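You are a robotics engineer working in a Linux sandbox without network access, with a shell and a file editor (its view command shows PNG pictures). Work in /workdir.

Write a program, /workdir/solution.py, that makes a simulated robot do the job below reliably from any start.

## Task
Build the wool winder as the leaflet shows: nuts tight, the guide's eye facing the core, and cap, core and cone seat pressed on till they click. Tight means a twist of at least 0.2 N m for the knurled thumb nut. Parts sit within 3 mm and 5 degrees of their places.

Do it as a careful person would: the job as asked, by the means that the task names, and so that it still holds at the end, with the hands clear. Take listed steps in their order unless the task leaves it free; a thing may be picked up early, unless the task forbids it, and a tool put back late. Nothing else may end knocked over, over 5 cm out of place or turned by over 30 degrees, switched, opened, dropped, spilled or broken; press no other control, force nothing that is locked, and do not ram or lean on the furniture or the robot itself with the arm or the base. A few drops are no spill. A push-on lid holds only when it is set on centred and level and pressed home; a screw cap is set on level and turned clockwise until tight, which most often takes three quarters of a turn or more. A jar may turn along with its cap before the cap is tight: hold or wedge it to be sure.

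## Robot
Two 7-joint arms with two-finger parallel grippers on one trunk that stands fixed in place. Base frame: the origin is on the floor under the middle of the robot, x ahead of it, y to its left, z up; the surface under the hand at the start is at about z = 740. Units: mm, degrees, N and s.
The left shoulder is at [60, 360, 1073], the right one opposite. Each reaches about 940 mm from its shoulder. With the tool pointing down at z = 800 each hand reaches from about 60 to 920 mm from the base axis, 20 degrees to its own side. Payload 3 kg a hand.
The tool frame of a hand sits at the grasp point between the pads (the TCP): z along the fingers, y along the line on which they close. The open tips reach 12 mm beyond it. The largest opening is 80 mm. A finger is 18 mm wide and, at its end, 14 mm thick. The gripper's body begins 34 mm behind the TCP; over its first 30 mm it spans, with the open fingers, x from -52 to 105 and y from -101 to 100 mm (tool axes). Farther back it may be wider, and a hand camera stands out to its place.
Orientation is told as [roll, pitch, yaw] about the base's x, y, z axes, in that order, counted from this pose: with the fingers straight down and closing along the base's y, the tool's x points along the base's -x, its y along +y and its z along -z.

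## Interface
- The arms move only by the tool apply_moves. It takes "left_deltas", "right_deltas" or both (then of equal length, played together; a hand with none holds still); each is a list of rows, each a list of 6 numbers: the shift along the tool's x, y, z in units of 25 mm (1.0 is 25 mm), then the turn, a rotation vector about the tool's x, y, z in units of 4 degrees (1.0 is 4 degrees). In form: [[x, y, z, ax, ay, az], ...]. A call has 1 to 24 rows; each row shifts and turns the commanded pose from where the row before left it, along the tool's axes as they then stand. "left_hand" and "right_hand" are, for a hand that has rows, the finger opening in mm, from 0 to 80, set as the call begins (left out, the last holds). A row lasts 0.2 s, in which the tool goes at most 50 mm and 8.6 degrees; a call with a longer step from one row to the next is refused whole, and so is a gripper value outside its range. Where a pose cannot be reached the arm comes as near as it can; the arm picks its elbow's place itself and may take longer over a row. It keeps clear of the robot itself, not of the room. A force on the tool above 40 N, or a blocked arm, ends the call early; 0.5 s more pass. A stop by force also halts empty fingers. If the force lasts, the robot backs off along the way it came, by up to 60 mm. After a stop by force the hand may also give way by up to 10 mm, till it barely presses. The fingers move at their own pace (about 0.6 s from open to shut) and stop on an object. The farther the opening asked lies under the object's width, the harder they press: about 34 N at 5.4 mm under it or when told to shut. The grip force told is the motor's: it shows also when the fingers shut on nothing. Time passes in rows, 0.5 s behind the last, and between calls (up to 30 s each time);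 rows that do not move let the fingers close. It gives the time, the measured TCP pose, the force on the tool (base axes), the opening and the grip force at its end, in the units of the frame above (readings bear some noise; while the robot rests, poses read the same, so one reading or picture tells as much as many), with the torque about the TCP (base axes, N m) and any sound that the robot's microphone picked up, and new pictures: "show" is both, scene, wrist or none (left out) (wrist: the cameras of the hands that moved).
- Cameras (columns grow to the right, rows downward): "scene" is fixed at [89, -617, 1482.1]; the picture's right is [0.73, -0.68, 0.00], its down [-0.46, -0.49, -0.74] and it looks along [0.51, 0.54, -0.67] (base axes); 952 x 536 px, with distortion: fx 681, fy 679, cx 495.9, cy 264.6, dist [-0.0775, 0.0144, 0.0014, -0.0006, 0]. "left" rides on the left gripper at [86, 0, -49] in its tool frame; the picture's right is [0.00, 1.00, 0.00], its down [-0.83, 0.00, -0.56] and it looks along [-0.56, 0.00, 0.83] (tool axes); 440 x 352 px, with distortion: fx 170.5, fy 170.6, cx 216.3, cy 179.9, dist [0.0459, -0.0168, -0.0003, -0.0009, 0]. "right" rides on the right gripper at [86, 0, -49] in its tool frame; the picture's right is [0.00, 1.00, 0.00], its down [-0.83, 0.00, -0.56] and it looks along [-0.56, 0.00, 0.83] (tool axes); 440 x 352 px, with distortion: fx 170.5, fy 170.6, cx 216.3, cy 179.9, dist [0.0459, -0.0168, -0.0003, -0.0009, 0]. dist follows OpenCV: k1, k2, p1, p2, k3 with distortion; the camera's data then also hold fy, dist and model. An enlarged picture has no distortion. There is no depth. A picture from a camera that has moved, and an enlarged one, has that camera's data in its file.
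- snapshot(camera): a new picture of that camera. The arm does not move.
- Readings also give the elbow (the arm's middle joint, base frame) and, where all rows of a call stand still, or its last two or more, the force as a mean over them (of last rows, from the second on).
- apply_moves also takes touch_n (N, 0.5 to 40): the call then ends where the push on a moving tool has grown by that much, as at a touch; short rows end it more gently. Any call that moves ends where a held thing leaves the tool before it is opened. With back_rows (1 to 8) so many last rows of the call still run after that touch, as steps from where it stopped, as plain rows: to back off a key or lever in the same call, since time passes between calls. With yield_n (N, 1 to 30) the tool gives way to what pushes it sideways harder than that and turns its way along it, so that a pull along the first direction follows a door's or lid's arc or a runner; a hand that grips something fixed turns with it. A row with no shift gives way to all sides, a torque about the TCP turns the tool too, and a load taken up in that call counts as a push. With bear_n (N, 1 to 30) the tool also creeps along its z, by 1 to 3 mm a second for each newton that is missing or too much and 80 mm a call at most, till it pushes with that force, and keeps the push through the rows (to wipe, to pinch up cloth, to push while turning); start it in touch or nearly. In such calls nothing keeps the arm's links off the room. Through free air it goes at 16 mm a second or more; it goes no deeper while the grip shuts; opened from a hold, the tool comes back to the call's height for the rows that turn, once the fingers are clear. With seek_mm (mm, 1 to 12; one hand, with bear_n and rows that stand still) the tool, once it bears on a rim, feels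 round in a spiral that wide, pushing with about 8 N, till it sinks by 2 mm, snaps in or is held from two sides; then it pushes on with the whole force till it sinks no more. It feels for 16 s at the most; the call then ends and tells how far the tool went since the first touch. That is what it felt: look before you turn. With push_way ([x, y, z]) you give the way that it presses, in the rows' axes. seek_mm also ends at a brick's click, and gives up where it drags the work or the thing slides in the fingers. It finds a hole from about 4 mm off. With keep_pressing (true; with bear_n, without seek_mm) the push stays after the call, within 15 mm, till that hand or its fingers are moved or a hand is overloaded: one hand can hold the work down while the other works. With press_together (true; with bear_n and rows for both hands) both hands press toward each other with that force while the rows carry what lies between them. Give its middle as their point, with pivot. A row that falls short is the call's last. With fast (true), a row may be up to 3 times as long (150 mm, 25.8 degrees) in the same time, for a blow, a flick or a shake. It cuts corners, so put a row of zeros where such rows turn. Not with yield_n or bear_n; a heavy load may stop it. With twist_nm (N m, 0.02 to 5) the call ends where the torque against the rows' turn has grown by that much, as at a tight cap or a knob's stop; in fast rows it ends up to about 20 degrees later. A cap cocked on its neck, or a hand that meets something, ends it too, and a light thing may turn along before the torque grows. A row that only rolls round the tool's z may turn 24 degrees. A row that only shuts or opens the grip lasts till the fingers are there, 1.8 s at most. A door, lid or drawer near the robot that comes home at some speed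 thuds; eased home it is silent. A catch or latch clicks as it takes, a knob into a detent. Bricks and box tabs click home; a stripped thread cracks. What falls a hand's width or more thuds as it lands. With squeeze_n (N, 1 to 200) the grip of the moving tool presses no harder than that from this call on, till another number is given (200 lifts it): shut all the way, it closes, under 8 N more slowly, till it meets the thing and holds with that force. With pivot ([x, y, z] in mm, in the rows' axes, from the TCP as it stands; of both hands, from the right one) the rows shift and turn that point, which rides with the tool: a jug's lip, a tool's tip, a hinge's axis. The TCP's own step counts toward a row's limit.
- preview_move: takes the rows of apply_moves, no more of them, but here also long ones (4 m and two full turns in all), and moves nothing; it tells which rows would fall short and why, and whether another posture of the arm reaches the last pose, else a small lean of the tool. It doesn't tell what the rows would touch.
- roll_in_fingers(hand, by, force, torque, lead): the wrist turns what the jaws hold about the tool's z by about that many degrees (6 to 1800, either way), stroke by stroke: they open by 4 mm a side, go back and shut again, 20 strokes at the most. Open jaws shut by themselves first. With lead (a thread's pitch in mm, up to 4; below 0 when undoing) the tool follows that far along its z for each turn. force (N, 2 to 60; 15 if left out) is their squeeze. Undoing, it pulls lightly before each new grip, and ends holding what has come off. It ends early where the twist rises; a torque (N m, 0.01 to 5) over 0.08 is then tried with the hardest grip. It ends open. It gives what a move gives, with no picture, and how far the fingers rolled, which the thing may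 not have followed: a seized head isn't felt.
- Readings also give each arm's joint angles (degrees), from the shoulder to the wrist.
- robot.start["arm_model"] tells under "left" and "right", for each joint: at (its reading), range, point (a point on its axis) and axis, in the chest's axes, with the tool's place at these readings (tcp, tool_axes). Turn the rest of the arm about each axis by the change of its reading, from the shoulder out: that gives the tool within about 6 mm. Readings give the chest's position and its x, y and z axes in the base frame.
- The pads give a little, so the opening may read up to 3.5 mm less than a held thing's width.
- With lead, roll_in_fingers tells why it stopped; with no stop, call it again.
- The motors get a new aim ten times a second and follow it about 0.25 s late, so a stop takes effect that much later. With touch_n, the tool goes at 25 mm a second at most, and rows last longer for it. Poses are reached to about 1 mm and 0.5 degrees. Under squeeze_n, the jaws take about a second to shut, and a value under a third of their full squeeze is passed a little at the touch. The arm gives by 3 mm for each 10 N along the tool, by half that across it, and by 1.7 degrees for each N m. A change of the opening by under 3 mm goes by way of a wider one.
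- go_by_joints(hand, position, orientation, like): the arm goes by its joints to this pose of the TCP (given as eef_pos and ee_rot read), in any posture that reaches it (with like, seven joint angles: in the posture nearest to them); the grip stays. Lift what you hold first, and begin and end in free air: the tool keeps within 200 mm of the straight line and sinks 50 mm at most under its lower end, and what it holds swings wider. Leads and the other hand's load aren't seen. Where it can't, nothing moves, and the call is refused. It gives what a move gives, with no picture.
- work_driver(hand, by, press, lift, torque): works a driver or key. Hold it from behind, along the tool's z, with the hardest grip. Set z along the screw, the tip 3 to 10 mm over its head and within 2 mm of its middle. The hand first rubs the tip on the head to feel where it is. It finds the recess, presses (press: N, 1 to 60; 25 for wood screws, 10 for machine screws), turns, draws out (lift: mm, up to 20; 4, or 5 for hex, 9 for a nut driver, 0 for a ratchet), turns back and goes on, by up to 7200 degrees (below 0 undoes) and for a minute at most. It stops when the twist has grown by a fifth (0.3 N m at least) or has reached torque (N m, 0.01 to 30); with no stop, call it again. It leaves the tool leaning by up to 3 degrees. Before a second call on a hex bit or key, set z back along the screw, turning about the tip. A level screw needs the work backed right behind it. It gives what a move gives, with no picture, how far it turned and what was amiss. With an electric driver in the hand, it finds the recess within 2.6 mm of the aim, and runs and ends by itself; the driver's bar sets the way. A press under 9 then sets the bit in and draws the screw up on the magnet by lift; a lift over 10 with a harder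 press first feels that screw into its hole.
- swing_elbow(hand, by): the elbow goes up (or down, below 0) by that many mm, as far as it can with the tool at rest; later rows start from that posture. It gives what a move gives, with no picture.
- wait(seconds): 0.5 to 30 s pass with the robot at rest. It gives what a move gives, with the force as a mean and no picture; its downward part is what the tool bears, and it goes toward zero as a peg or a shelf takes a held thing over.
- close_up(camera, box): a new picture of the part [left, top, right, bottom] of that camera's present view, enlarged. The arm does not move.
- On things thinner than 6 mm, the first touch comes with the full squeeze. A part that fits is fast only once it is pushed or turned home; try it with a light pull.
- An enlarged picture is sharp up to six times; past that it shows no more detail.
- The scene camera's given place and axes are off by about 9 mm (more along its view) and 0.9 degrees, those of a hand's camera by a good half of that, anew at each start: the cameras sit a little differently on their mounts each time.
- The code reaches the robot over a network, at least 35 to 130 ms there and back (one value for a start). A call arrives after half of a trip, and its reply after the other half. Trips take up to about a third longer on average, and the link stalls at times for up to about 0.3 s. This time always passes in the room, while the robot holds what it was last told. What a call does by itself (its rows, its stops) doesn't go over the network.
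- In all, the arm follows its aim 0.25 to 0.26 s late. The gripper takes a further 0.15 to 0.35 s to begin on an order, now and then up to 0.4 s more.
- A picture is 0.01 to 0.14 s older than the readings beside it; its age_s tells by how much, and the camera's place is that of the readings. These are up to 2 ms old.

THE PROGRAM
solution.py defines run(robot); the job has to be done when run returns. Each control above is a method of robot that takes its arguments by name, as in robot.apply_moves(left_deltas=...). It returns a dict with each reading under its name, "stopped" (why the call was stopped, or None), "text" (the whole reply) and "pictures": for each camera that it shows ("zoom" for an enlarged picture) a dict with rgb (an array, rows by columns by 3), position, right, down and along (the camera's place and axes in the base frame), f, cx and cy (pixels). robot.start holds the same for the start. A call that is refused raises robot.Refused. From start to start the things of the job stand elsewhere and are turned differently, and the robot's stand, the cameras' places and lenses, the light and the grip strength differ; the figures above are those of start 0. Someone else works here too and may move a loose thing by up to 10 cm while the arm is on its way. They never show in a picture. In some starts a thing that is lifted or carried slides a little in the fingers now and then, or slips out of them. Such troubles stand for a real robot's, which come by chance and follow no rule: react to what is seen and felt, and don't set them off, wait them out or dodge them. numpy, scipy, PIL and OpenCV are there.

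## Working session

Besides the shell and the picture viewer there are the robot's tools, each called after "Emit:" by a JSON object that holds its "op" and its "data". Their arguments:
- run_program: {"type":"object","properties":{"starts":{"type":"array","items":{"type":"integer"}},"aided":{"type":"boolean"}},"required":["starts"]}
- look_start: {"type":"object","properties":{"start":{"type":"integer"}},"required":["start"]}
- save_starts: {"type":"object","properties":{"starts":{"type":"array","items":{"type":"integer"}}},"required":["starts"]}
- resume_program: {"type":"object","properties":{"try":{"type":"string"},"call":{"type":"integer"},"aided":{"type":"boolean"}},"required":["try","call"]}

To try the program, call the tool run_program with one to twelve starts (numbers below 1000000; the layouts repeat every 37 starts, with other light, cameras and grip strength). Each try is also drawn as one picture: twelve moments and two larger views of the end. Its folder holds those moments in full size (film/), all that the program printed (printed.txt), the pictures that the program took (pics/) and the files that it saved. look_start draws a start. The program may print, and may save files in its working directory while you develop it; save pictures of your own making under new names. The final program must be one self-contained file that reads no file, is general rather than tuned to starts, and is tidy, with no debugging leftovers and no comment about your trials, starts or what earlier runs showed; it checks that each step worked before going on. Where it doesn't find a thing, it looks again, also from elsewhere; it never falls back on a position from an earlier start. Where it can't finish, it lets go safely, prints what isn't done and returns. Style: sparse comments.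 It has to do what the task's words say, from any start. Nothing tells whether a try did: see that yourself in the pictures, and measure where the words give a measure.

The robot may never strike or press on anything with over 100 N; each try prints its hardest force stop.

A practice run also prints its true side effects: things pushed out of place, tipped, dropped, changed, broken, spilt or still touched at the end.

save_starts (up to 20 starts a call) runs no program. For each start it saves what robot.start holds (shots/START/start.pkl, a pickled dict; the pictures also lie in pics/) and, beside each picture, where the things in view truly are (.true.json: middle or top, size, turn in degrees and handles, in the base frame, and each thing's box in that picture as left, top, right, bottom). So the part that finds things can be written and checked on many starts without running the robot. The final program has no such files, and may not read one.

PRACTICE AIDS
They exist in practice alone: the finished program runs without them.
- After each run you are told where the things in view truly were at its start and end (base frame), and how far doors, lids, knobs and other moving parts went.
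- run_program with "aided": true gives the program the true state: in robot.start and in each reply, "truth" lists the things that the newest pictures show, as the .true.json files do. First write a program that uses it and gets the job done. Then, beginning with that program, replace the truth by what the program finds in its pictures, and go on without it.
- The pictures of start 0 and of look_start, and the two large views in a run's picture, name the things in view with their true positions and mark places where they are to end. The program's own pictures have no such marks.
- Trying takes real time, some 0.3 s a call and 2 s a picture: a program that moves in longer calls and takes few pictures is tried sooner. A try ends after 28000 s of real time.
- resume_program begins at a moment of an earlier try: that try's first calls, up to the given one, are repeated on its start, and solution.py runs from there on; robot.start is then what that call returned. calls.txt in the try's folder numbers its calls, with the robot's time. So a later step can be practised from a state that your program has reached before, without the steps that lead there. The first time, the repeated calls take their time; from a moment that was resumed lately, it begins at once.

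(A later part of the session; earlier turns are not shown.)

View /tmp/a.png

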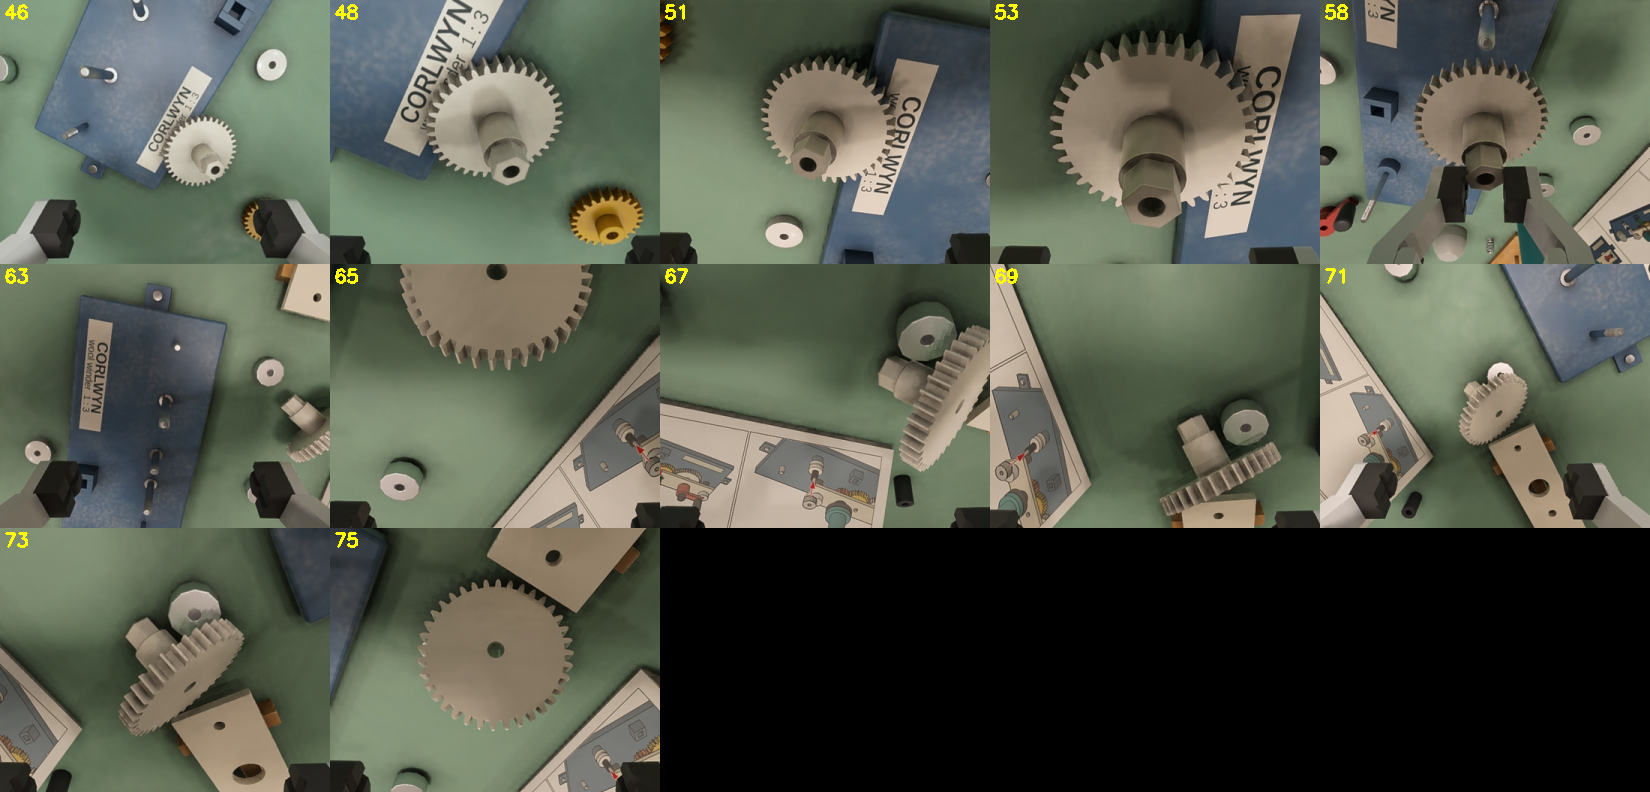

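```bash
cd /workdir/dev; ls; wc -l m_*.py; cat hook.py; cat build.py; cat dbg.py; ls ../runs | tail -30; df -h /workdir | tail -1
```

```text
__pycache__
ba.py
bak025
bak026
build.py
c1.py
c2.py
c3.py
cv51.py
dbg.py
depths.py
drops.py
e1.py
e2.py
e3.py
e4.py
e5.py
ed.py
exp0.py
exp1.py
exp2.py
exp3.py
exp4.py
exp5.py
exp6.py
far.py
fit_base.py
fit_parts.py
g1.py
g2.py
g3.py
g4.py
geo.py
geo_old.py
guides.pkl
heard.py
heard2.py
heard3.py
hexcases.pkl
hook.py
joint.pkl
joint.py
joint2.pkl
lib0.py
lo.py
lo2.py
loads_022_start10.pkl
loads_022_start13.pkl
loads_022_start15.pkl
loads_022_start16.pkl
loads_022_start17.pkl
loads_022_start18.pkl
loads_022_start19.pkl
loads_022_start38.pkl
loads_022_start6.pkl
loads_022_start7.pkl
m_arm.py
m_geo.py
m_job.py
m_models.py
m_vision.py
m_world.py
mkguide.py
mkstudy.py
mont.py
old22
old23
pics.py
prep.py
rep.py
resume.py
screws.py
show.py
slides.py
sol.py
srch.py
st_old.txt
stops.py
studies.pkl
t.py
t1.py
t2.py
t3.py
t4.py
t5.py
t6.py
t7.py
t8.py
t_survey.py
tcap.py
tcomb.py
tdrop.py
tguide.py
thex.py
thex2.py
tr.sh
tstudy.py
tumble.py
vs.py
wristlog.py
   236 m_arm.py
   243 m_geo.py
   781 m_job.py
   197 m_models.py
   279 m_vision.py
   661 m_world.py
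  2397 total


# ---- development hook
import pickle as _pickle, time as _time, traceback as _tb
np.set_printoptions(precision=2, suppress=True, linewidth=200)
class _Logged:
    def __init__(s, robot):
        s._r, s.start, s.Refused, s.log, s.clock = robot, robot.start, robot.Refused, open('log.pkl', 'wb'), robot.start['clock']
        s.truth = {}
        s._put('start', {}, robot.start)
    def _put(s, name, k, r):
        r = dict(r)
        r['pictures'] = {n: {**p, 'rgb': cv2.imencode('.png', np.ascontiguousarray(p['rgb']))[1]} for n, p in (r.get('pictures') or {}).items()}
        _pickle.dump((name, k, r), s.log); s.log.flush()
    def __getattr__(s, name):
        def call(**k):
            r = getattr(s._r, name)(**k)
            s.clock = r.get('clock', s.clock); s.n = s.__dict__.get('n', 0) + 1
            s._put(name, k, r)
            return r
        return call
_notes = open('notes.txt', 'w') if __name__ != 'sol' else None
def _fmt(w):
    if isinstance(w, (float, np.floating)): return round(float(w), 2)
    if isinstance(w, (tuple, list)): return '(' + ' '.join(str(_fmt(x)) for x in w) + ')'
    return w
def note(*words):
    print('[%d %.0fs]' % (ROBOT.__dict__.get('n', 0), ROBOT.clock), *map(_fmt, words), file=_notes, flush=True)
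cv2.setNumThreads(1)
_KINDS = {k.name: k for k in PARTS + (BASE, LEAFLET, WALL, RACK, STAND)}
def _state(job):
    w = job.world; P = lambda p: p and (p.p, p.R)
    return dict(things=[(t.kind.name, P(t.pose), {k.name: v for k, v in t.scores.items()}, t.seat and job.seats.index(t.seat)) for t in w.things],
                done=[s.done for s in job.seats], table=w.table,
                arms=[(vars(a.camera), P(a.base), P(a.aim), P(a.pose), a.width, a.load and w.things.index(a.load), P(a.grip), a.held_width) for a in w.arms])
def _restore(job, st, live=False):
    w = job.world; P = lambda p: p and Pose(*p)
    w.things, w.table, w.surveyed = [], st['table'], True
    for name, pose, scores, seat in st['things']:
        t = Thing(_KINDS[name], P(pose)); t.scores = {_KINDS[k]: v for k, v in scores.items()}; w.things.append(t)
        if seat is not None: t.seat = job.seats[seat]; t.seat.thing = t
    for s, d in zip(job.seats, st['done']): s.done = d
    w.base, w.rack = w.parts(BASE)[0], w.parts(RACK)[0]
    for a, (cam, base, aim, pose, width, load, grip, held) in zip(w.arms, st['arms']):
        vars(a.camera).update(cam); a.base = P(base)
        if not live: a.aim, a.pose, a.width = P(aim), P(pose), width
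        a.load, a.grip, a.held_width = (None if load is None else w.things[load]), P(grip), held
def _saving(f):
    def g(self, *a, **k):
        if type(ROBOT).__name__ != 'Replay':
            _pickle.dump(_state(self), open('state_%d.pkl' % ROBOT.__dict__.get('n', 0), 'wb'))
        if f.__name__ != 'recover': note('==', f.__name__, a[0].kind.name)
        return f(self, *a, **k)
    return g
for _n in ('fit', 'press', 'screw', 'recover'): setattr(Job, _n, _saving(getattr(Job, _n)))
_run = run
def run(robot):
    global ROBOT
    ROBOT = robot if type(robot).__name__ == 'Replay' else _Logged(robot)
    t = _time.process_time()
    try:
        _run(ROBOT)
    except Exception:
        if type(robot).__name__ == 'Replay': raise
        note(_tb.format_exc()); print(_tb.format_exc()[-600:])
    print('cpu %.0f s, clock %.0f s' % (_time.process_time() - t, ROBOT.clock))
import os,sys
D='/workdir/dev/'
def source(): return ''.join(open(D+f'm_{m}.py').read() for m in('geo','models','vision','arm','world','job') if os.path.exists(D+f'm_{m}.py'))
if __name__=='__main__':
    s=source();open(D+'sol.py','w').write(s)
    extra=''.join(open(D+a).read() for a in sys.argv[1:])
    open('/workdir/solution.py','w').write(s+extra);print(len(s.split('\n')),'lines')
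import pickle,sys,time,glob
from sol import *
from mont import mont
np.set_printoptions(precision=2,suppress=True,linewidth=170)
PAL=dict(table=(90,140,90),plain=(255,255,255),blue=(255,80,0),teal=(255,255,0),green=(0,255,0),yellow=(0,255,255),red=(0,0,255),wood=(0,120,200))
def labels(v):
    n,t=v.sorted[:2];im=np.zeros(v.rgb.shape,np.uint8)
    for k,c in PAL.items():im[n==COLOURS.index(k)]=c
    im[(n==2)&(t<.62)]=(0,0,0);return im
def draw(v,items,z=1,im=None):
    im=cv2.resize(v.rgb[...,::-1] if im is None else im,None,fx=z,fy=z,interpolation=cv2.INTER_CUBIC)
    for shape,pose in items:
        e=Edges(v,shape,pose)
        for p in e.pixels: cv2.circle(im,tuple((((p+.5)*z-.5)*8).astype(int)),8,(255,0,255),-1,cv2.LINE_AA,3)
    return im
def load(run): return pickle.load(open(glob.glob(f'/workdir/runs/{run}')[0]+'/log.pkl','rb'))
def calls(run):
    f=open(sorted(glob.glob(f'/workdir/runs/{run}'))[-1]+'/log.pkl','rb');out=[]
    while True:
        try: out.append(pickle.load(f))
        except Exception: return out
def opened(r):
    r=dict(r);r['pictures']={n:{**p,'rgb':cv2.imdecode(p['rgb'],1)} for n,p in r['pictures'].items()};return r
class End(BaseException): pass
class Replay:
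    replayed=True
    class Refused(Exception):pass
    def __init__(s,run,stop=10**9):
        s.L=calls(run);s.start=opened(s.L[0][2]);s.n=0;s.clock=0;s.stop=stop
    def __getattr__(s,name):
        def call(**k):
            s.n+=1
            if s.n>=min(len(s.L),s.stop): raise End()
            if name=='preview_move' and s.L[s.n][0]!=name: s.n-=1;return {'text':''}
            while s.L[s.n][0]!=name and (name=='close_up' or s.L[s.n][0]=='preview_move'): s.n+=1
            if s.L[s.n][0]!=name:
                s.n-=1;m=s.n
                while s.L[m][0] not in('apply_moves','start'):m-=1
                return opened(s.L[m][2])
            r=s.L[s.n][2];s.clock=r.get('clock',s.clock);return opened(r)
        return call
NAMES={'large white gear':WHITE_GEAR,'yellow gear':YELLOW_GEAR,'small orange gear':ORANGE_GEAR,'black spacer':SPACER,'gear cover':COVER,'red crank':CRANK,'black platter':PLATTER,'yarn guide':GUIDE,'white tension disc':DISC,'tension spring':SPRING,'black axle cap':CAP,'teal core':CORE,'knurled thumb nut':NUT}
def truths(L):
    out=[]
    for n,k,r in L:
        for t in r.get('truth') or []:
            kind=NAMES.get(t['name'],CONE if 'cone' in t['name'] else None)
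            if kind and not any(k is kind and norm(c-t['centre'])<3 for k,c,_ in out): out.append((kind,np.array(t['centre']),t))
    return out
def compare(w,L):
    T=truths(L);bad=[];err=[]
    for kind,c,t in T:
        x=min(w.parts(),key=lambda x:norm(x.centre-c));d=norm(x.centre-c)
        if x.kind is not kind: bad.append(f'{kind.name} as {x.kind.name}'+str({k.name[:9]:round(float(v),2) for k,v in x.scores.items()}))
        if d>(7 if kind is CRANK else 3.5): bad.append(f'{kind.name}{c} off {d:.0f}')
        elif kind is not CRANK: err.append(d)
    print(len(T),'true',len(w.parts()),'found; mean err %.2f max %.2f'%(np.mean(err),np.max(err)),'min score',np.round(min(t.scores[t.kind] or 9 for t in w.parts()),2),bad)

import sol
_h=open('/workdir/dev/hook.py').read();exec(_h[_h.index('_KINDS = '):_h.index('def _saving')])
sol.note=lambda *a:print(*[round(float(w),2) if isinstance(w,(float,np.floating)) else w for w in a])
class Still:
    class Refused(Exception):pass
    "answers previews only"
    def __init__(s,run): s.start=opened(calls(run)[0][2])
    def preview_move(s,**k): return {'text':''}
def job_at(run,n,replay=False):
    r=Replay(run) if replay else Still(run)
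    j=Job(r);_restore(j,pickle.load(open(sorted(glob.glob(f'/workdir/runs/{run}'))[-1]+f'/state_{n}.pkl','rb')))
    if replay: r.n=n
    return j
_job_at=job_at
def job_at(run,n,replay=False):
    j=_job_at(run,n,replay)
    if not replay:
        for a in j.world.arms:
            def play(rows,opening=None,a=a,**k):
                for row in np.array(rows): a.aim=a.aim@Pose(row[:3]*25,turn(row[3:]*4))
                a.pose=a.aim
                if a.load:a.load.pose=a.pose@a.grip
                return True
            a.play=play
    return j
023_start52
023_start86
024_start37
024_start39
024_start41
024_start42
024_start45
024_start76
025_start46
025_start47
025_start48
025_start54
025_start55
025_start56
026_start46
026_start47
026_start48
026_start54
026_start55
026_start56
027_start48
027_start56
027_start74
027_start77
027_start79
027_start81
027_start83
027_start87
027_start90
027_start92
/dev/vda        252G  3.9G   78G   5% /
```

```bash
cd /workdir/dev; sed -n 1,420p m_job.py
```

```text
# ---------------------------------------------------------------- grips

Grips = namedtuple('Grips', 'p R width cost')
Move = namedtuple('Move', 'arm grip width goal seat then', defaults=(None, None, None))
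LEANS = (0, 8, 16, 24, 32, 40, 48, 56, 65, 75, 90, 105, 120, 135, 150, 165, 180)
SLACK = 12.0
NUT_GRIP = 17.0
TIGHT = (0.3, 0.23)
ROCKING = (-12, 12)
SURE, LIKELY, DOUBTFUL = 0.45, 0.35, 0.27
PROBES = ((0, 0), (0, 0), (2, 0), (-2, 0), (0, 1.5), (0, -1.5), (4, 0), (-4, 0), (2, 2), (-2, -2), (2, -2), (-2, 2))
DRAGS = at_height(polygon(45, 16), 0)
PATIENCE = 22


def slanting_grips():
    """Grips askew across the cover, for when it leans with one long edge on something."""
    rows, (_, half, middle) = [], COVER.corners.max(0) - COVER.middle
    for u, skew, lean, depth, end in itertools.product(range(-48, 145, 4), np.arange(-27.5, 28, 5), (-8, 0, 8),
                                                       (1.5, 2.5, 3.5), (0, 180)):
        R = turn([skew, 0, 0]) @ turn([0, lean, 0]) @ rot_z(end) @ TOOL_DOWN
        edge = abs(np.array([0, half, np.copysign(middle, skew)]) @ R[:, 2])
        if 2 * edge + depth < 20:
            cost = abs(u - COVER.mass[0]) / 50 + abs(skew) / 20 + 3.5 - depth
            rows.append(([u, 0, middle] + R[:, 2] * (edge + depth - 12), R, 51.0, cost))
    return Grips(*map(np.array, zip(*rows)))


@functools.lru_cache(None)
def grips_of(kind, twist=0):
    """All the tool poses, in the part's frame, in which the pads hold it and nothing else meets it."""
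    if kind is COVER and twist:
        return slanting_grips()
    cloud, columns = thinned(kind.cloud, 4.5), []
    for rank, hold in enumerate(kind.holds):
        heights = np.arange(hold.z0 - 8, hold.z1 + 9, np.clip((hold.z1 - hold.z0) // 5, 1, 3))
        lean, z, off = (x.ravel() for x in np.meshgrid(np.unique(np.outer((1, -1), LEANS))[1:], heights, (0, 4, 7, 10)))
        R = Rotation.from_euler('y', lean[:, None], degrees=True).as_matrix() @ TOOL_DOWN
        p = np.c_[off * np.sign(lean), 0 * z, z]
        line = (at_height(np.zeros((40, 2)), 0) + np.outer(np.linspace(hold.z0, hold.z1, 40), UP) - p[:, None]) @ R
        contact = ((abs(line[..., 0]) < 7.5) & (abs(line[..., 2] - 1.75) < 8.75)).mean(1) * (hold.z1 - hold.z0)
        cost = 1.5 * rank + np.maximum(min(hold.z1 - hold.z0, 13) - contact, 0) / 5 + off / 8
        cost -= 0.01 * (z - hold.z1) * np.cos(np.radians(lean))
        keep = (contact > 3.2) & ((off == 0) | (abs(abs(lean) - 90) < 70))
        p, R, cost, free = p[keep], R[keep], cost[keep], None
        for angle in np.add(hold.turns, twist * kind.round):
            at, Q = Pose([*hold.at, 0], rot_z(angle))(p), rot_z(angle) @ R
            if free is None or not kind.round:
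                x, y, z = ((cloud - at[:, None]) @ Q).transpose(2, 0, 1)
                free = ~((abs(x) < 11) & (z < 13) & (abs(y) > hold.width / 2 + 1.2)
                         | (z < np.where(abs(x) < 26, -31, -42)) & (x > -60)).any(1)
                hiding = ((x > 25) & (z < -25) & (abs(y) < 12)).any(1)
            columns.append((at[free], Q[free], np.full(free.sum(), hold.width), (cost + 2 * hiding)[free]))
    return Grips(*map(np.concatenate, zip(*columns)))


def lean_of(R):
    return np.degrees(np.arccos(np.clip(-R[..., 2, 2], -1, 1)))


class Planner:
    """Chooses an arm and a grip with which a thing can be taken where it lies and let go at one of some goals."""

    TIPS = np.array([(x, y, 12) for x in (-9, 9) for y in (-14, -1, 1, 14)], float)
    BODY = np.array([(x, y, -34) for x in (-22, 22) for y in (-100, -50, 0, 50, 100)] + [(115, 0, -44)], float)

    def __init__(self, world, thing, without=(), twist=0):
        self.world, self.thing = world, thing
        self.grips, self.terrain = grips_of(thing.kind, twist), world.terrain(thing, *without)

    def costs(self, arm, pose, index, lean=58.0, give=0.0):
        p, R = pose(self.grips.p[index]), pose.R @ self.grips.R[index]
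        cost = np.where(lean_of(R) < lean, (lean_of(R) / 18) ** 2 + arm.strain(p, R, give), np.inf)
        easy = np.isfinite(cost)
        tips = self.TIPS + np.sign(self.TIPS * [0, 1, 0]) * (self.grips.width[index][easy, None, None] + SLACK) / 2
        points = np.concatenate([tips, np.broadcast_to(self.BODY, (len(tips), *self.BODY.shape))], 1)
        gap, roomy = (self.terrain.gap(x @ R[easy].transpose(0, 2, 1) + p[easy, None])
                      for x in (points, tips + np.sign(tips) * [4, 4, 0]))
        cost[easy] += np.where(gap > 0.9, np.maximum(3 - gap, 0) / 3 + 0.8 * (roomy < 0), np.inf)
        return cost, arm.posture(p, R)[1]

    def taking(self, arm, pose, give=0.0):
        """The costs of all grips on the thing where it lies, more for those like one that has failed."""
        cost, roll = self.costs(arm, pose, slice(None), give=give)
        easy = np.isfinite(cost)
        p, R = pose(self.grips.p[easy]), pose.R @ self.grips.R[easy]
        gap = self.terrain.gap(arm.wrist(p, R), True) if easy.any() else 0
        cost[easy] += np.where(gap > 0, np.maximum(25 - gap, 0) / 8, np.inf)
        for miss in self.world.misses:
            cost[easy] += 2 * ((R * miss.R).sum((1, 2)) > 2.75) * (np.linalg.norm(p - miss.p, axis=1) < 30)
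        return cost, roll

    def clear(self, arm, tool, width):
        cloud, way = hand_cloud(min(width + SLACK, 80)), [backed(tool, by) for by in (0, 13, 40)]
        return (self.terrain.gap(arm.wrist(*stacked(way)), True).min() > 0
                and all(self.terrain.gap(pose(cloud)) > 0.9 for pose in way))

    def choose(self, arms, goals, lean=58.0, limit=99.0, give=0.0, start=None):
        """The cheapest move; goals are poses with their own costs."""
        grips, start, tried = self.grips, start or self.thing.pose, {}
        taking = [self.taking(arm, start, give) for arm in arms]
        for bound in (1.5, 4.0, 30.0):
            rows = []
            for a, (arm, (cost, roll)) in enumerate(zip(arms, taking)):
                index = np.flatnonzero(cost + grips.cost < bound)
                here = arm.posture(arm.aim.p, arm.aim.R)[1]
                first = (cost + grips.cost + abs(roll - here) / 250)[index] + norm(arm.aim.p - start.p) / 1500
                for g, (goal, extra) in enumerate(goals):
                    last, end = self.costs(arm, goal, index, lean)
                    total = first + last + extra + abs(end - roll[index]) / 150
                    rows.append(np.c_[total, np.full((len(index), 2), (a, g)), index][total < limit])
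            rows = np.vstack(rows)
            for total, *choice in rows[rows[:, 0].argsort()]:
                a, g, i = map(int, choice)
                if total > bound + 2.5 or len(tried) > 2500:
                    break
                grip, width = Pose(grips.p[i], grips.R[i]), grips.width[i]
                for key, tool in (((a, i), start @ grip), ((a, i, g), goals[g][0] @ grip)):
                    if key not in tried:
                        tried[key] = self.clear(arms[a], tool, width)
                    if not tried[key]:
                        break
                else:
                    tools = [start @ grip, goals[g][0] @ grip]
                    if self.reaches(arms[a], tools, tried):
                        return Move(arms[a], grip.inv, width, goals[g][0])
        return None

    def choose_pair(self, arms):
        """A move in which one hand takes the thing and the other then takes it over, from its top."""
        grips, start, tried, options = self.grips, self.thing.pose, {}, []
        upright = np.flatnonzero(lean_of(grips.R) < 10)
        upright = upright[grips.cost[upright].argsort()][:400]
        for arm in arms:
            cost = self.taking(arm, start)[0] + grips.cost
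            order = cost.argsort()[:np.isfinite(cost).sum()]
            sorts = np.c_[grips.p[order, 2], grips.R[order, 2, 2], grips.R[order, 2, 0], grips.width[order]]
            for i in order[np.sort(np.unique(sorts.round(2), axis=0, return_index=True)[1])][:60]:
                first, width = Pose(grips.p[i], grips.R[i]), grips.width[i]
                if self.clear(arm, start @ first, width):
                    cloud = first(np.r_[fingers(width).cloud(4), fingers(width).corners, PALM.cloud(20)])
                    for k in upright:
                        second = Pose(grips.p[k], grips.R[k])
                        bodies = fingers(grips.width[k]), fingers(grips.width[k] + SLACK), PALM
                        if all(body.distance(second.inv(cloud)).min() > 3.2 for body in bodies):
                            then = Move(self.world.other(arm), second.inv, grips.width[k])
                            options.append((cost[i] + grips.cost[k], Move(arm, first.inv, width, then=then)))
                            break
        return next((move for _, move in sorted(options, key=by_first)
                     if self.reaches(move.arm, [start @ move.grip.inv], tried)), None)

    def place(self, arm, goals):
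        """The cheapest goal for a thing that is held already."""
        options = []
        for goal, extra in goals:
            tool = goal @ arm.grip.inv
            cost = extra + arm.strain(tool.p, tool.R) + arm.effort(tool)
            if np.isfinite(cost) and self.clear(arm, tool.raised(6), arm.held_width):
                options.append((cost, goal))
        return min(options, key=by_first)[1] if options else None

    def reaches(self, arm, tools, tried):
        for tool in tools:
            key = (arm.side, *np.round(tool.p / 15), *np.round(tool.R.ravel() * 8))
            if key not in tried and (lean_of(tool.R) > 20 or arm.strain(tool.p, tool.R) > 1):
                self.world.park(self.world.other(arm))
                tried[key] = arm.would_reach(tool.raised(60), tool)
            if not tried.get(key, True):
                return False
        return True


# ---------------------------------------------------------------- the job

class Job:
    def __init__(self, robot):
        self.robot, self.world, self.seats = robot, World(robot), leaflet_steps()
        self.lost, self.tries, self.clicks = None, 0, 0
        self.failures = Trouble, robot.Refused, ValueError, cv2.error

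    def seated(self, kind):
        return next(seat.thing for seat in self.seats if seat.kind is kind)

    def spot(self, seat):
        return self.world.base.pose @ Pose([*seat.at, seat.height])

    def turns(self, seat):
        """The first of the turns about the upright in which a part fits its seat, and the step between them."""
        kind = seat.kind
        if kind not in KEYED:
            return 0, 15 if kind.round else kind.period
        mate, step = KEYED[kind]
        yaw = self.seated(mate).pose.yaw - self.world.base.pose.yaw
        return (180 - step * (0.5 + yaw / TOOTH[mate]) if kind in TOOTH else yaw), step

    def goals(self, seat):
        kind, (first, step) = seat.kind, self.turns(seat)
        poses = [self.spot(seat).raised(seat.drop) @ Pose(R=rot_z(first + a)) for a in range(0, 360, step)]
        if kind.flips and seat.thing is None:
            poses += [pose @ Pose(UP * kind.height, turn([180, 0, 0])) for pose in poses]
        return [(pose, (kind is CRANK) * angle_between(pose.R[:, 0], -self.world.base.pose.R[:, 0]) / 60)
                for pose in poses]

    def free_spots(self, thing, rest=None, tilts=(0,)):
        """Poses in which a thing could be let go on the bare table, where both arms reach."""
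        kind, terrain = thing.kind, self.world.terrain(thing)
        if kind is COVER:
            stand, goals = self.world.parts(STAND)[0].pose.raised(14), []
            for shift, end, flip, tilt in itertools.product((0, -26, 26), (0, 180), (0, 180), (0, -20, 20)):
                pose = kind.resting(rot_z(end) @ turn([flip + tilt, 0, 0]), 0)
                pose = pose.shifted(((kind.middle + [shift, 0, 0]) - pose(kind.middle)) * [1, 1, 0])
                goals.append((stand @ pose, (abs(shift) + abs(tilt)) / 15))
            return goals
        spots = at_height(list(itertools.product(range(380, 720, 20), range(-300, 301, 20))), TABLE)
        inside = [cv2.pointPolygonTest(np.float32(self.world.table), tuple(spot[:2]), True) for spot in spots]
        spare = np.minimum(terrain.room(spots), inside) - np.ptp(kind.corners, axis=0).max() / 2
        far = np.max([np.linalg.norm(spots - arm.shoulder, axis=1) for arm in self.world.arms], 0)
        cost = (np.maximum(55 - spare, 0) / 10 + np.maximum(far - 770, 0) / 15 + 99 * (spare < 12)
                + np.linalg.norm(spots - thing.centre, axis=1) / 400)
        if thing.hinders:
            cost += np.maximum(400 - np.linalg.norm(spots - thing.hinders.centre, axis=1), 0) / 20
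        goals = []
        for _ in range(3):
            i = cost.argmin()
            for yaw, tilt, flip in itertools.product(range(0, 360, 30), tilts, (0, 180)[:1 + kind.flips]):
                pose = kind.resting(rot_z(yaw) @ turn([0, tilt + flip, 0]) @ (kind.rests[0] if rest is None else rest))
                goals.append((pose.shifted((spots[i] - pose(kind.middle)) * [1, 1, 0]), cost[i] - cost.min()))
            cost[np.linalg.norm(spots - spots[i], axis=1) < 90] += 50
        return goals

    # finding

    def forget(self, thing):
        self.lost = thing
        if thing.seat:
            thing.seat.thing, thing.seat.done = None, False
        self.world.things.remove(thing)

    def loose(self, kind):
        """A thing of this kind that is yet to be fitted."""
        world = self.world
        for effort in range(5):
            things = [thing for thing in world.parts() if thing.seat is None and kind in thing.scores]
            if things:
                return max(things, key=lambda thing: thing.scores[kind] - max(thing.scores.values())
                           - 0.001 * norm(thing.centre - world.base.centre) / 100)
            for thing in world.parts():
                unsure = effort > 1 and thing.scores[thing.kind] < 2 and thing.kind not in (COVER, GUIDE)
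                if thing.seat is None and (unsure or effort and thing.kind in alikes(kind)):
                    self.forget(thing)
            world.search(kind, effort)
        self.tries += PATIENCE // 2
        raise Trouble(f'no {kind.name} is in sight')

    # taking and letting go

    def plan(self, thing, seat, arms):
        """A move straight to the seat or, failing that, to a spot from which it is easier."""
        planner = Planner(self.world, thing)
        move = seat and planner.choose(arms, self.goals(seat), 1.0 if seat.finish == 'screw' else 34.0, 12.0)
        if move:
            return move._replace(seat=seat)
        kind, spots = thing.kind, self.free_spots(thing)
        rocking = self.free_spots(thing, tilts=ROCKING) if kind in (SPACER, CAP, SPRING, NUT) else spots
        return (self.fetch(thing, arms, spots) or planner.choose(arms, rocking) or planner.choose_pair(arms)
                or self.detour(planner, arms, rocking))

    def fetch(self, thing, arms, spots, without=()):
        """A move to one of these spots, if need be close to the wrist's limit."""
        for give, twist in ((0, 0), (20, 0), (20, 5), (20, 10), (45, 0)):
            move = Planner(self.world, thing, without, twist).choose(arms, spots, give=give)
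            if move:
                return move
        return None

    def detour(self, planner, arms, upright):
        """A move that lays a fallen thing where it can be stood up."""
        thing = planner.thing
        rests = [turn([0, a, 0]) for a in (90, -90)] if thing.kind.round else [thing.pose.R]
        for pose, _ in (goal for rest in rests for goal in self.free_spots(thing, rest)):
            tilted = [pose.turned(pose.R[:, 1] * a, pose(thing.kind.middle)) for a in ROCKING * thing.kind.round]
            move = planner.choose(arms, [(pose, 0)] + [(goal.raised(1.5), 3) for goal in tilted])
            if move and planner.choose(self.world.arms, upright, start=pose):
                return move
        return planner.choose(arms, self.free_spots(thing, thing.pose.R))

    def make_room(self, thing):
        """Moves away a loose part that keeps the hands from a thing; tells whether there was one."""
        world, spots = self.world, self.free_spots(thing)
        others = sorted((other for other in world.parts() if other is not thing and not other.seat
                         and norm(other.centre - thing.centre) < 400), key=lambda other: norm(other.centre - thing.centre))
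        for count, other in enumerate(others, 1):
            if self.fetch(thing, world.arms, spots, others[:count]):
                other.hinders = thing
                self.put_aside(other)
                return True
        return False

    def drag(self, thing):
        """Draws a thing that no grip fits toward the open, with the shut fingertips on its top."""
        world, terrain, body = self.world, self.world.terrain(thing), thing.pose(thing.kind.cloud)
        ways = body + DRAGS[:, None] * np.array([0.3, 0.6, 1])[:, None, None, None]
        bumps = (terrain.near[terrain.cells(ways)] > ways[..., 2] + 2).mean((0, 2))
        room = np.minimum(terrain.room(ways[-1], body[:, 2].min() + 3), 35).mean(1)
        outward = np.linalg.norm(thing.centre + DRAGS - [500, 0, TABLE], axis=1)
        shift = DRAGS[(200 * bumps - room + outward / 30).argmin()]
        top = thing.pose(thing.kind.mass)
        top[2] = body[np.linalg.norm((body - top)[:, :2], axis=1) < 15, 2].max()
        arm, tool = self.fingertips(terrain, top + np.outer((0.15, 0.65, 1.15), shift), 0, range(-60, 61, 12))
        note('drag', thing.kind.name, arm.side, top, shift)
        world.travel(arm, backed(tool, 45), 0)
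        arm.go(backed(tool, 12), mm=12)
        if not arm.go(backed(tool, -6), mm=2, touch_n=4):
            arm.go(arm.pose.shifted(shift), mm=5, bear_n=6, **arm.downward)
            thing.pose = thing.pose.shifted(shift)
        arm.go([arm.pose.raised(5), backed(arm.pose.raised(5), 40)], mm=20)

    def fingertips(self, terrain, points, gap, pitches=(0,)):
        """An arm and its pose with the shut fingertips at the first of these points, such that it clears all of them."""
        options = []
        for arm, yaw, pitch in itertools.product(self.world.arms, range(0, 360, 15), pitches):
            tools = [pointing_down(point + UP * (15 if pitch else 12), yaw, pitch) for point in points]
            cost = arm.strain(*stacked(tools)).max() + arm.effort(tools[0]) + abs(pitch) / 10
            if np.isfinite(cost) and all(terrain.gap(np.r_[tool(hand_cloud(2 * gap)), arm.wrist(tool.p, tool.R)]) > gap
                                         for tool in tools + [backed(tools[0], 20)]):
                options.append((cost, arm, tools[0]))
        if not options:
            raise Trouble('no fingertip can get there')
        return min(options, key=by_first)[1:]

    def put_aside(self, thing):
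        move = self.take(thing)
        if move:
            self.set_down(move.arm, move.goal)

    def take(self, thing, seat=None):
        """Takes a thing for a seat; gives the move, or None if the thing turns out to be of another kind."""
        world, kind = self.world, seat.kind if seat else thing.kind
        for _ in range(3):
            if not world.lies_plainly(thing) and not thing.views and not world.study(thing):
                break
            if kind not in thing.scores:
                return None
            thing.kind = kind
            move = self.plan(thing, seat, world.arms)
            if move is None:
                if seat and self.make_room(thing):
                    continue
                if self.tries > 2 and world.level(thing.centre) != TABLE + 7 and np.ptp(thing.corners[:, 2]) < 60:
                    with contextlib.suppress(Trouble):
                        self.drag(thing)
                break
            world.travel(move.arm, backed(thing.pose @ move.grip.inv, 42), max(move.width + SLACK + 8, 50))
            if world.examine(move.arm.look(thing.corners, 13), thing):
                move = thing.kind is kind and self.plan(thing, seat, [move.arm])
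                if move:
                    return self.grasp(thing, move)
            elif thing.views or not world.study(thing):
                break
        self.forget(thing)
        raise Trouble(f'the {kind.name} could not be taken')

    def grasp(self, thing, move):
        arm, tool = move.arm, thing.pose @ move.grip.inv
        note('grasp', arm.side, thing.kind.name, 'tcp in part', move.grip.inv.p, 'lean', lean_of(tool.R), 'roll',
             arm.posture(tool.p, tool.R), 'q7', arm.joints[6])
        if norm(tool.inv(arm.aim.p)[:2]) > 3 or norm(turn_of(tool.R.T @ arm.aim.R)) > 4:
            self.world.travel(arm, backed(tool, 42), move.width + SLACK)
        arm.rebase()
        arm.go(backed(tool, 28), move.width + SLACK, mm=14)
        thing.views, thing.taken_from = [], thing.pose
        self.close_on(thing, move)
        if thing.seat:
            thing.seat.thing, thing.seat.done, thing.seat = None, False, None
        return move

    def close_on(self, thing, move):
        arm, pose = move.arm, thing.pose
        tool = pose @ move.grip.inv
        self.world.misses.append(tool)
        touched = not arm.go(tool, mm=5, touch_n=12)
        if norm(arm.pose.p - tool.p) > 6 or touched and tool.inv(arm.pose.p)[2] < -1.5:
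            raise Trouble(f'the arm met something at the {thing.kind.name}')
        if touched:
            arm.go(backed(arm.pose, 1))
        arm.pause(opening=0, squeeze_n=200)
        note('  shut', arm.width, 'error', arm.pose.p - tool.p, 'force', arm.force)
        if not max(move.width - 5, 2) < arm.width < move.width + 1.8:
            arm.pause(opening=move.width + SLACK)
            raise Trouble(f'the fingers did not get the {thing.kind.name}')
        self.world.misses.pop()
        arm.load, arm.held_width = thing, arm.width
        arm.grip = move.grip.shifted((arm.pose.inv(pose.p) - move.grip.p) * [1, 0, 1])

    def feel_load(self, arm, view, depth_known=False):
        """Fits how the load sits in the fingers."""
        kind, tool = arm.load.kind, view.hand[1]
        pose, ways = tool @ arm.grip, tool.R.T[::2] * [[1], [not depth_known]]
        spreads = (0.4, 0.25, 0.1 if depth_known else 0.8, 0.3, 1.2, 1.5 if kind.round else 0.7)
        self.world.shade([view], arm.load)
        fits, expected = [], len(Edges(view, kind.shape, pose).points) + 1
        for tilt, radius in ((0, 0.8), (24, 9.0), (72, 16.0)):
            poses = [pose.turned(tool.R[:, 1] * a, tool.p) for a in range(-tilt, tilt + 1, 4)]
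            found = refine([view], kind, snap(view, kind, poses, radius, ways), spreads, tool.R)
            toll = bool(tilt) * (0.06 + 0.005 * min(norm(turn_of(found.R @ pose.R.T)), 20))
            shown = min(1.2 * len(Edges(view, kind.shape, found).points) / expected, 1)
            fits.append((support([view], kind, found) * shown ** 0.5 - toll, found))
            fit, found = max(fits, key=by_first)
            if tilt and fit > 0.3 * kind.clarity:
                note('  load', [round(float(f), 2) for f, _ in fits], (found(kind.middle) - pose(kind.middle)) @ tool.R,
                     turn_of(found.R @ pose.R.T) @ tool.R)
                arm.grip, arm.load.pose = tool.inv @ found, found
                return
        note('  load unseen', [round(float(f), 2) for f, _ in fits])

    def bring(self, arm, pose):
        """Moves the load to a pose nearby, making up for what the arm lacks."""
        tool = pose @ arm.grip.inv
```

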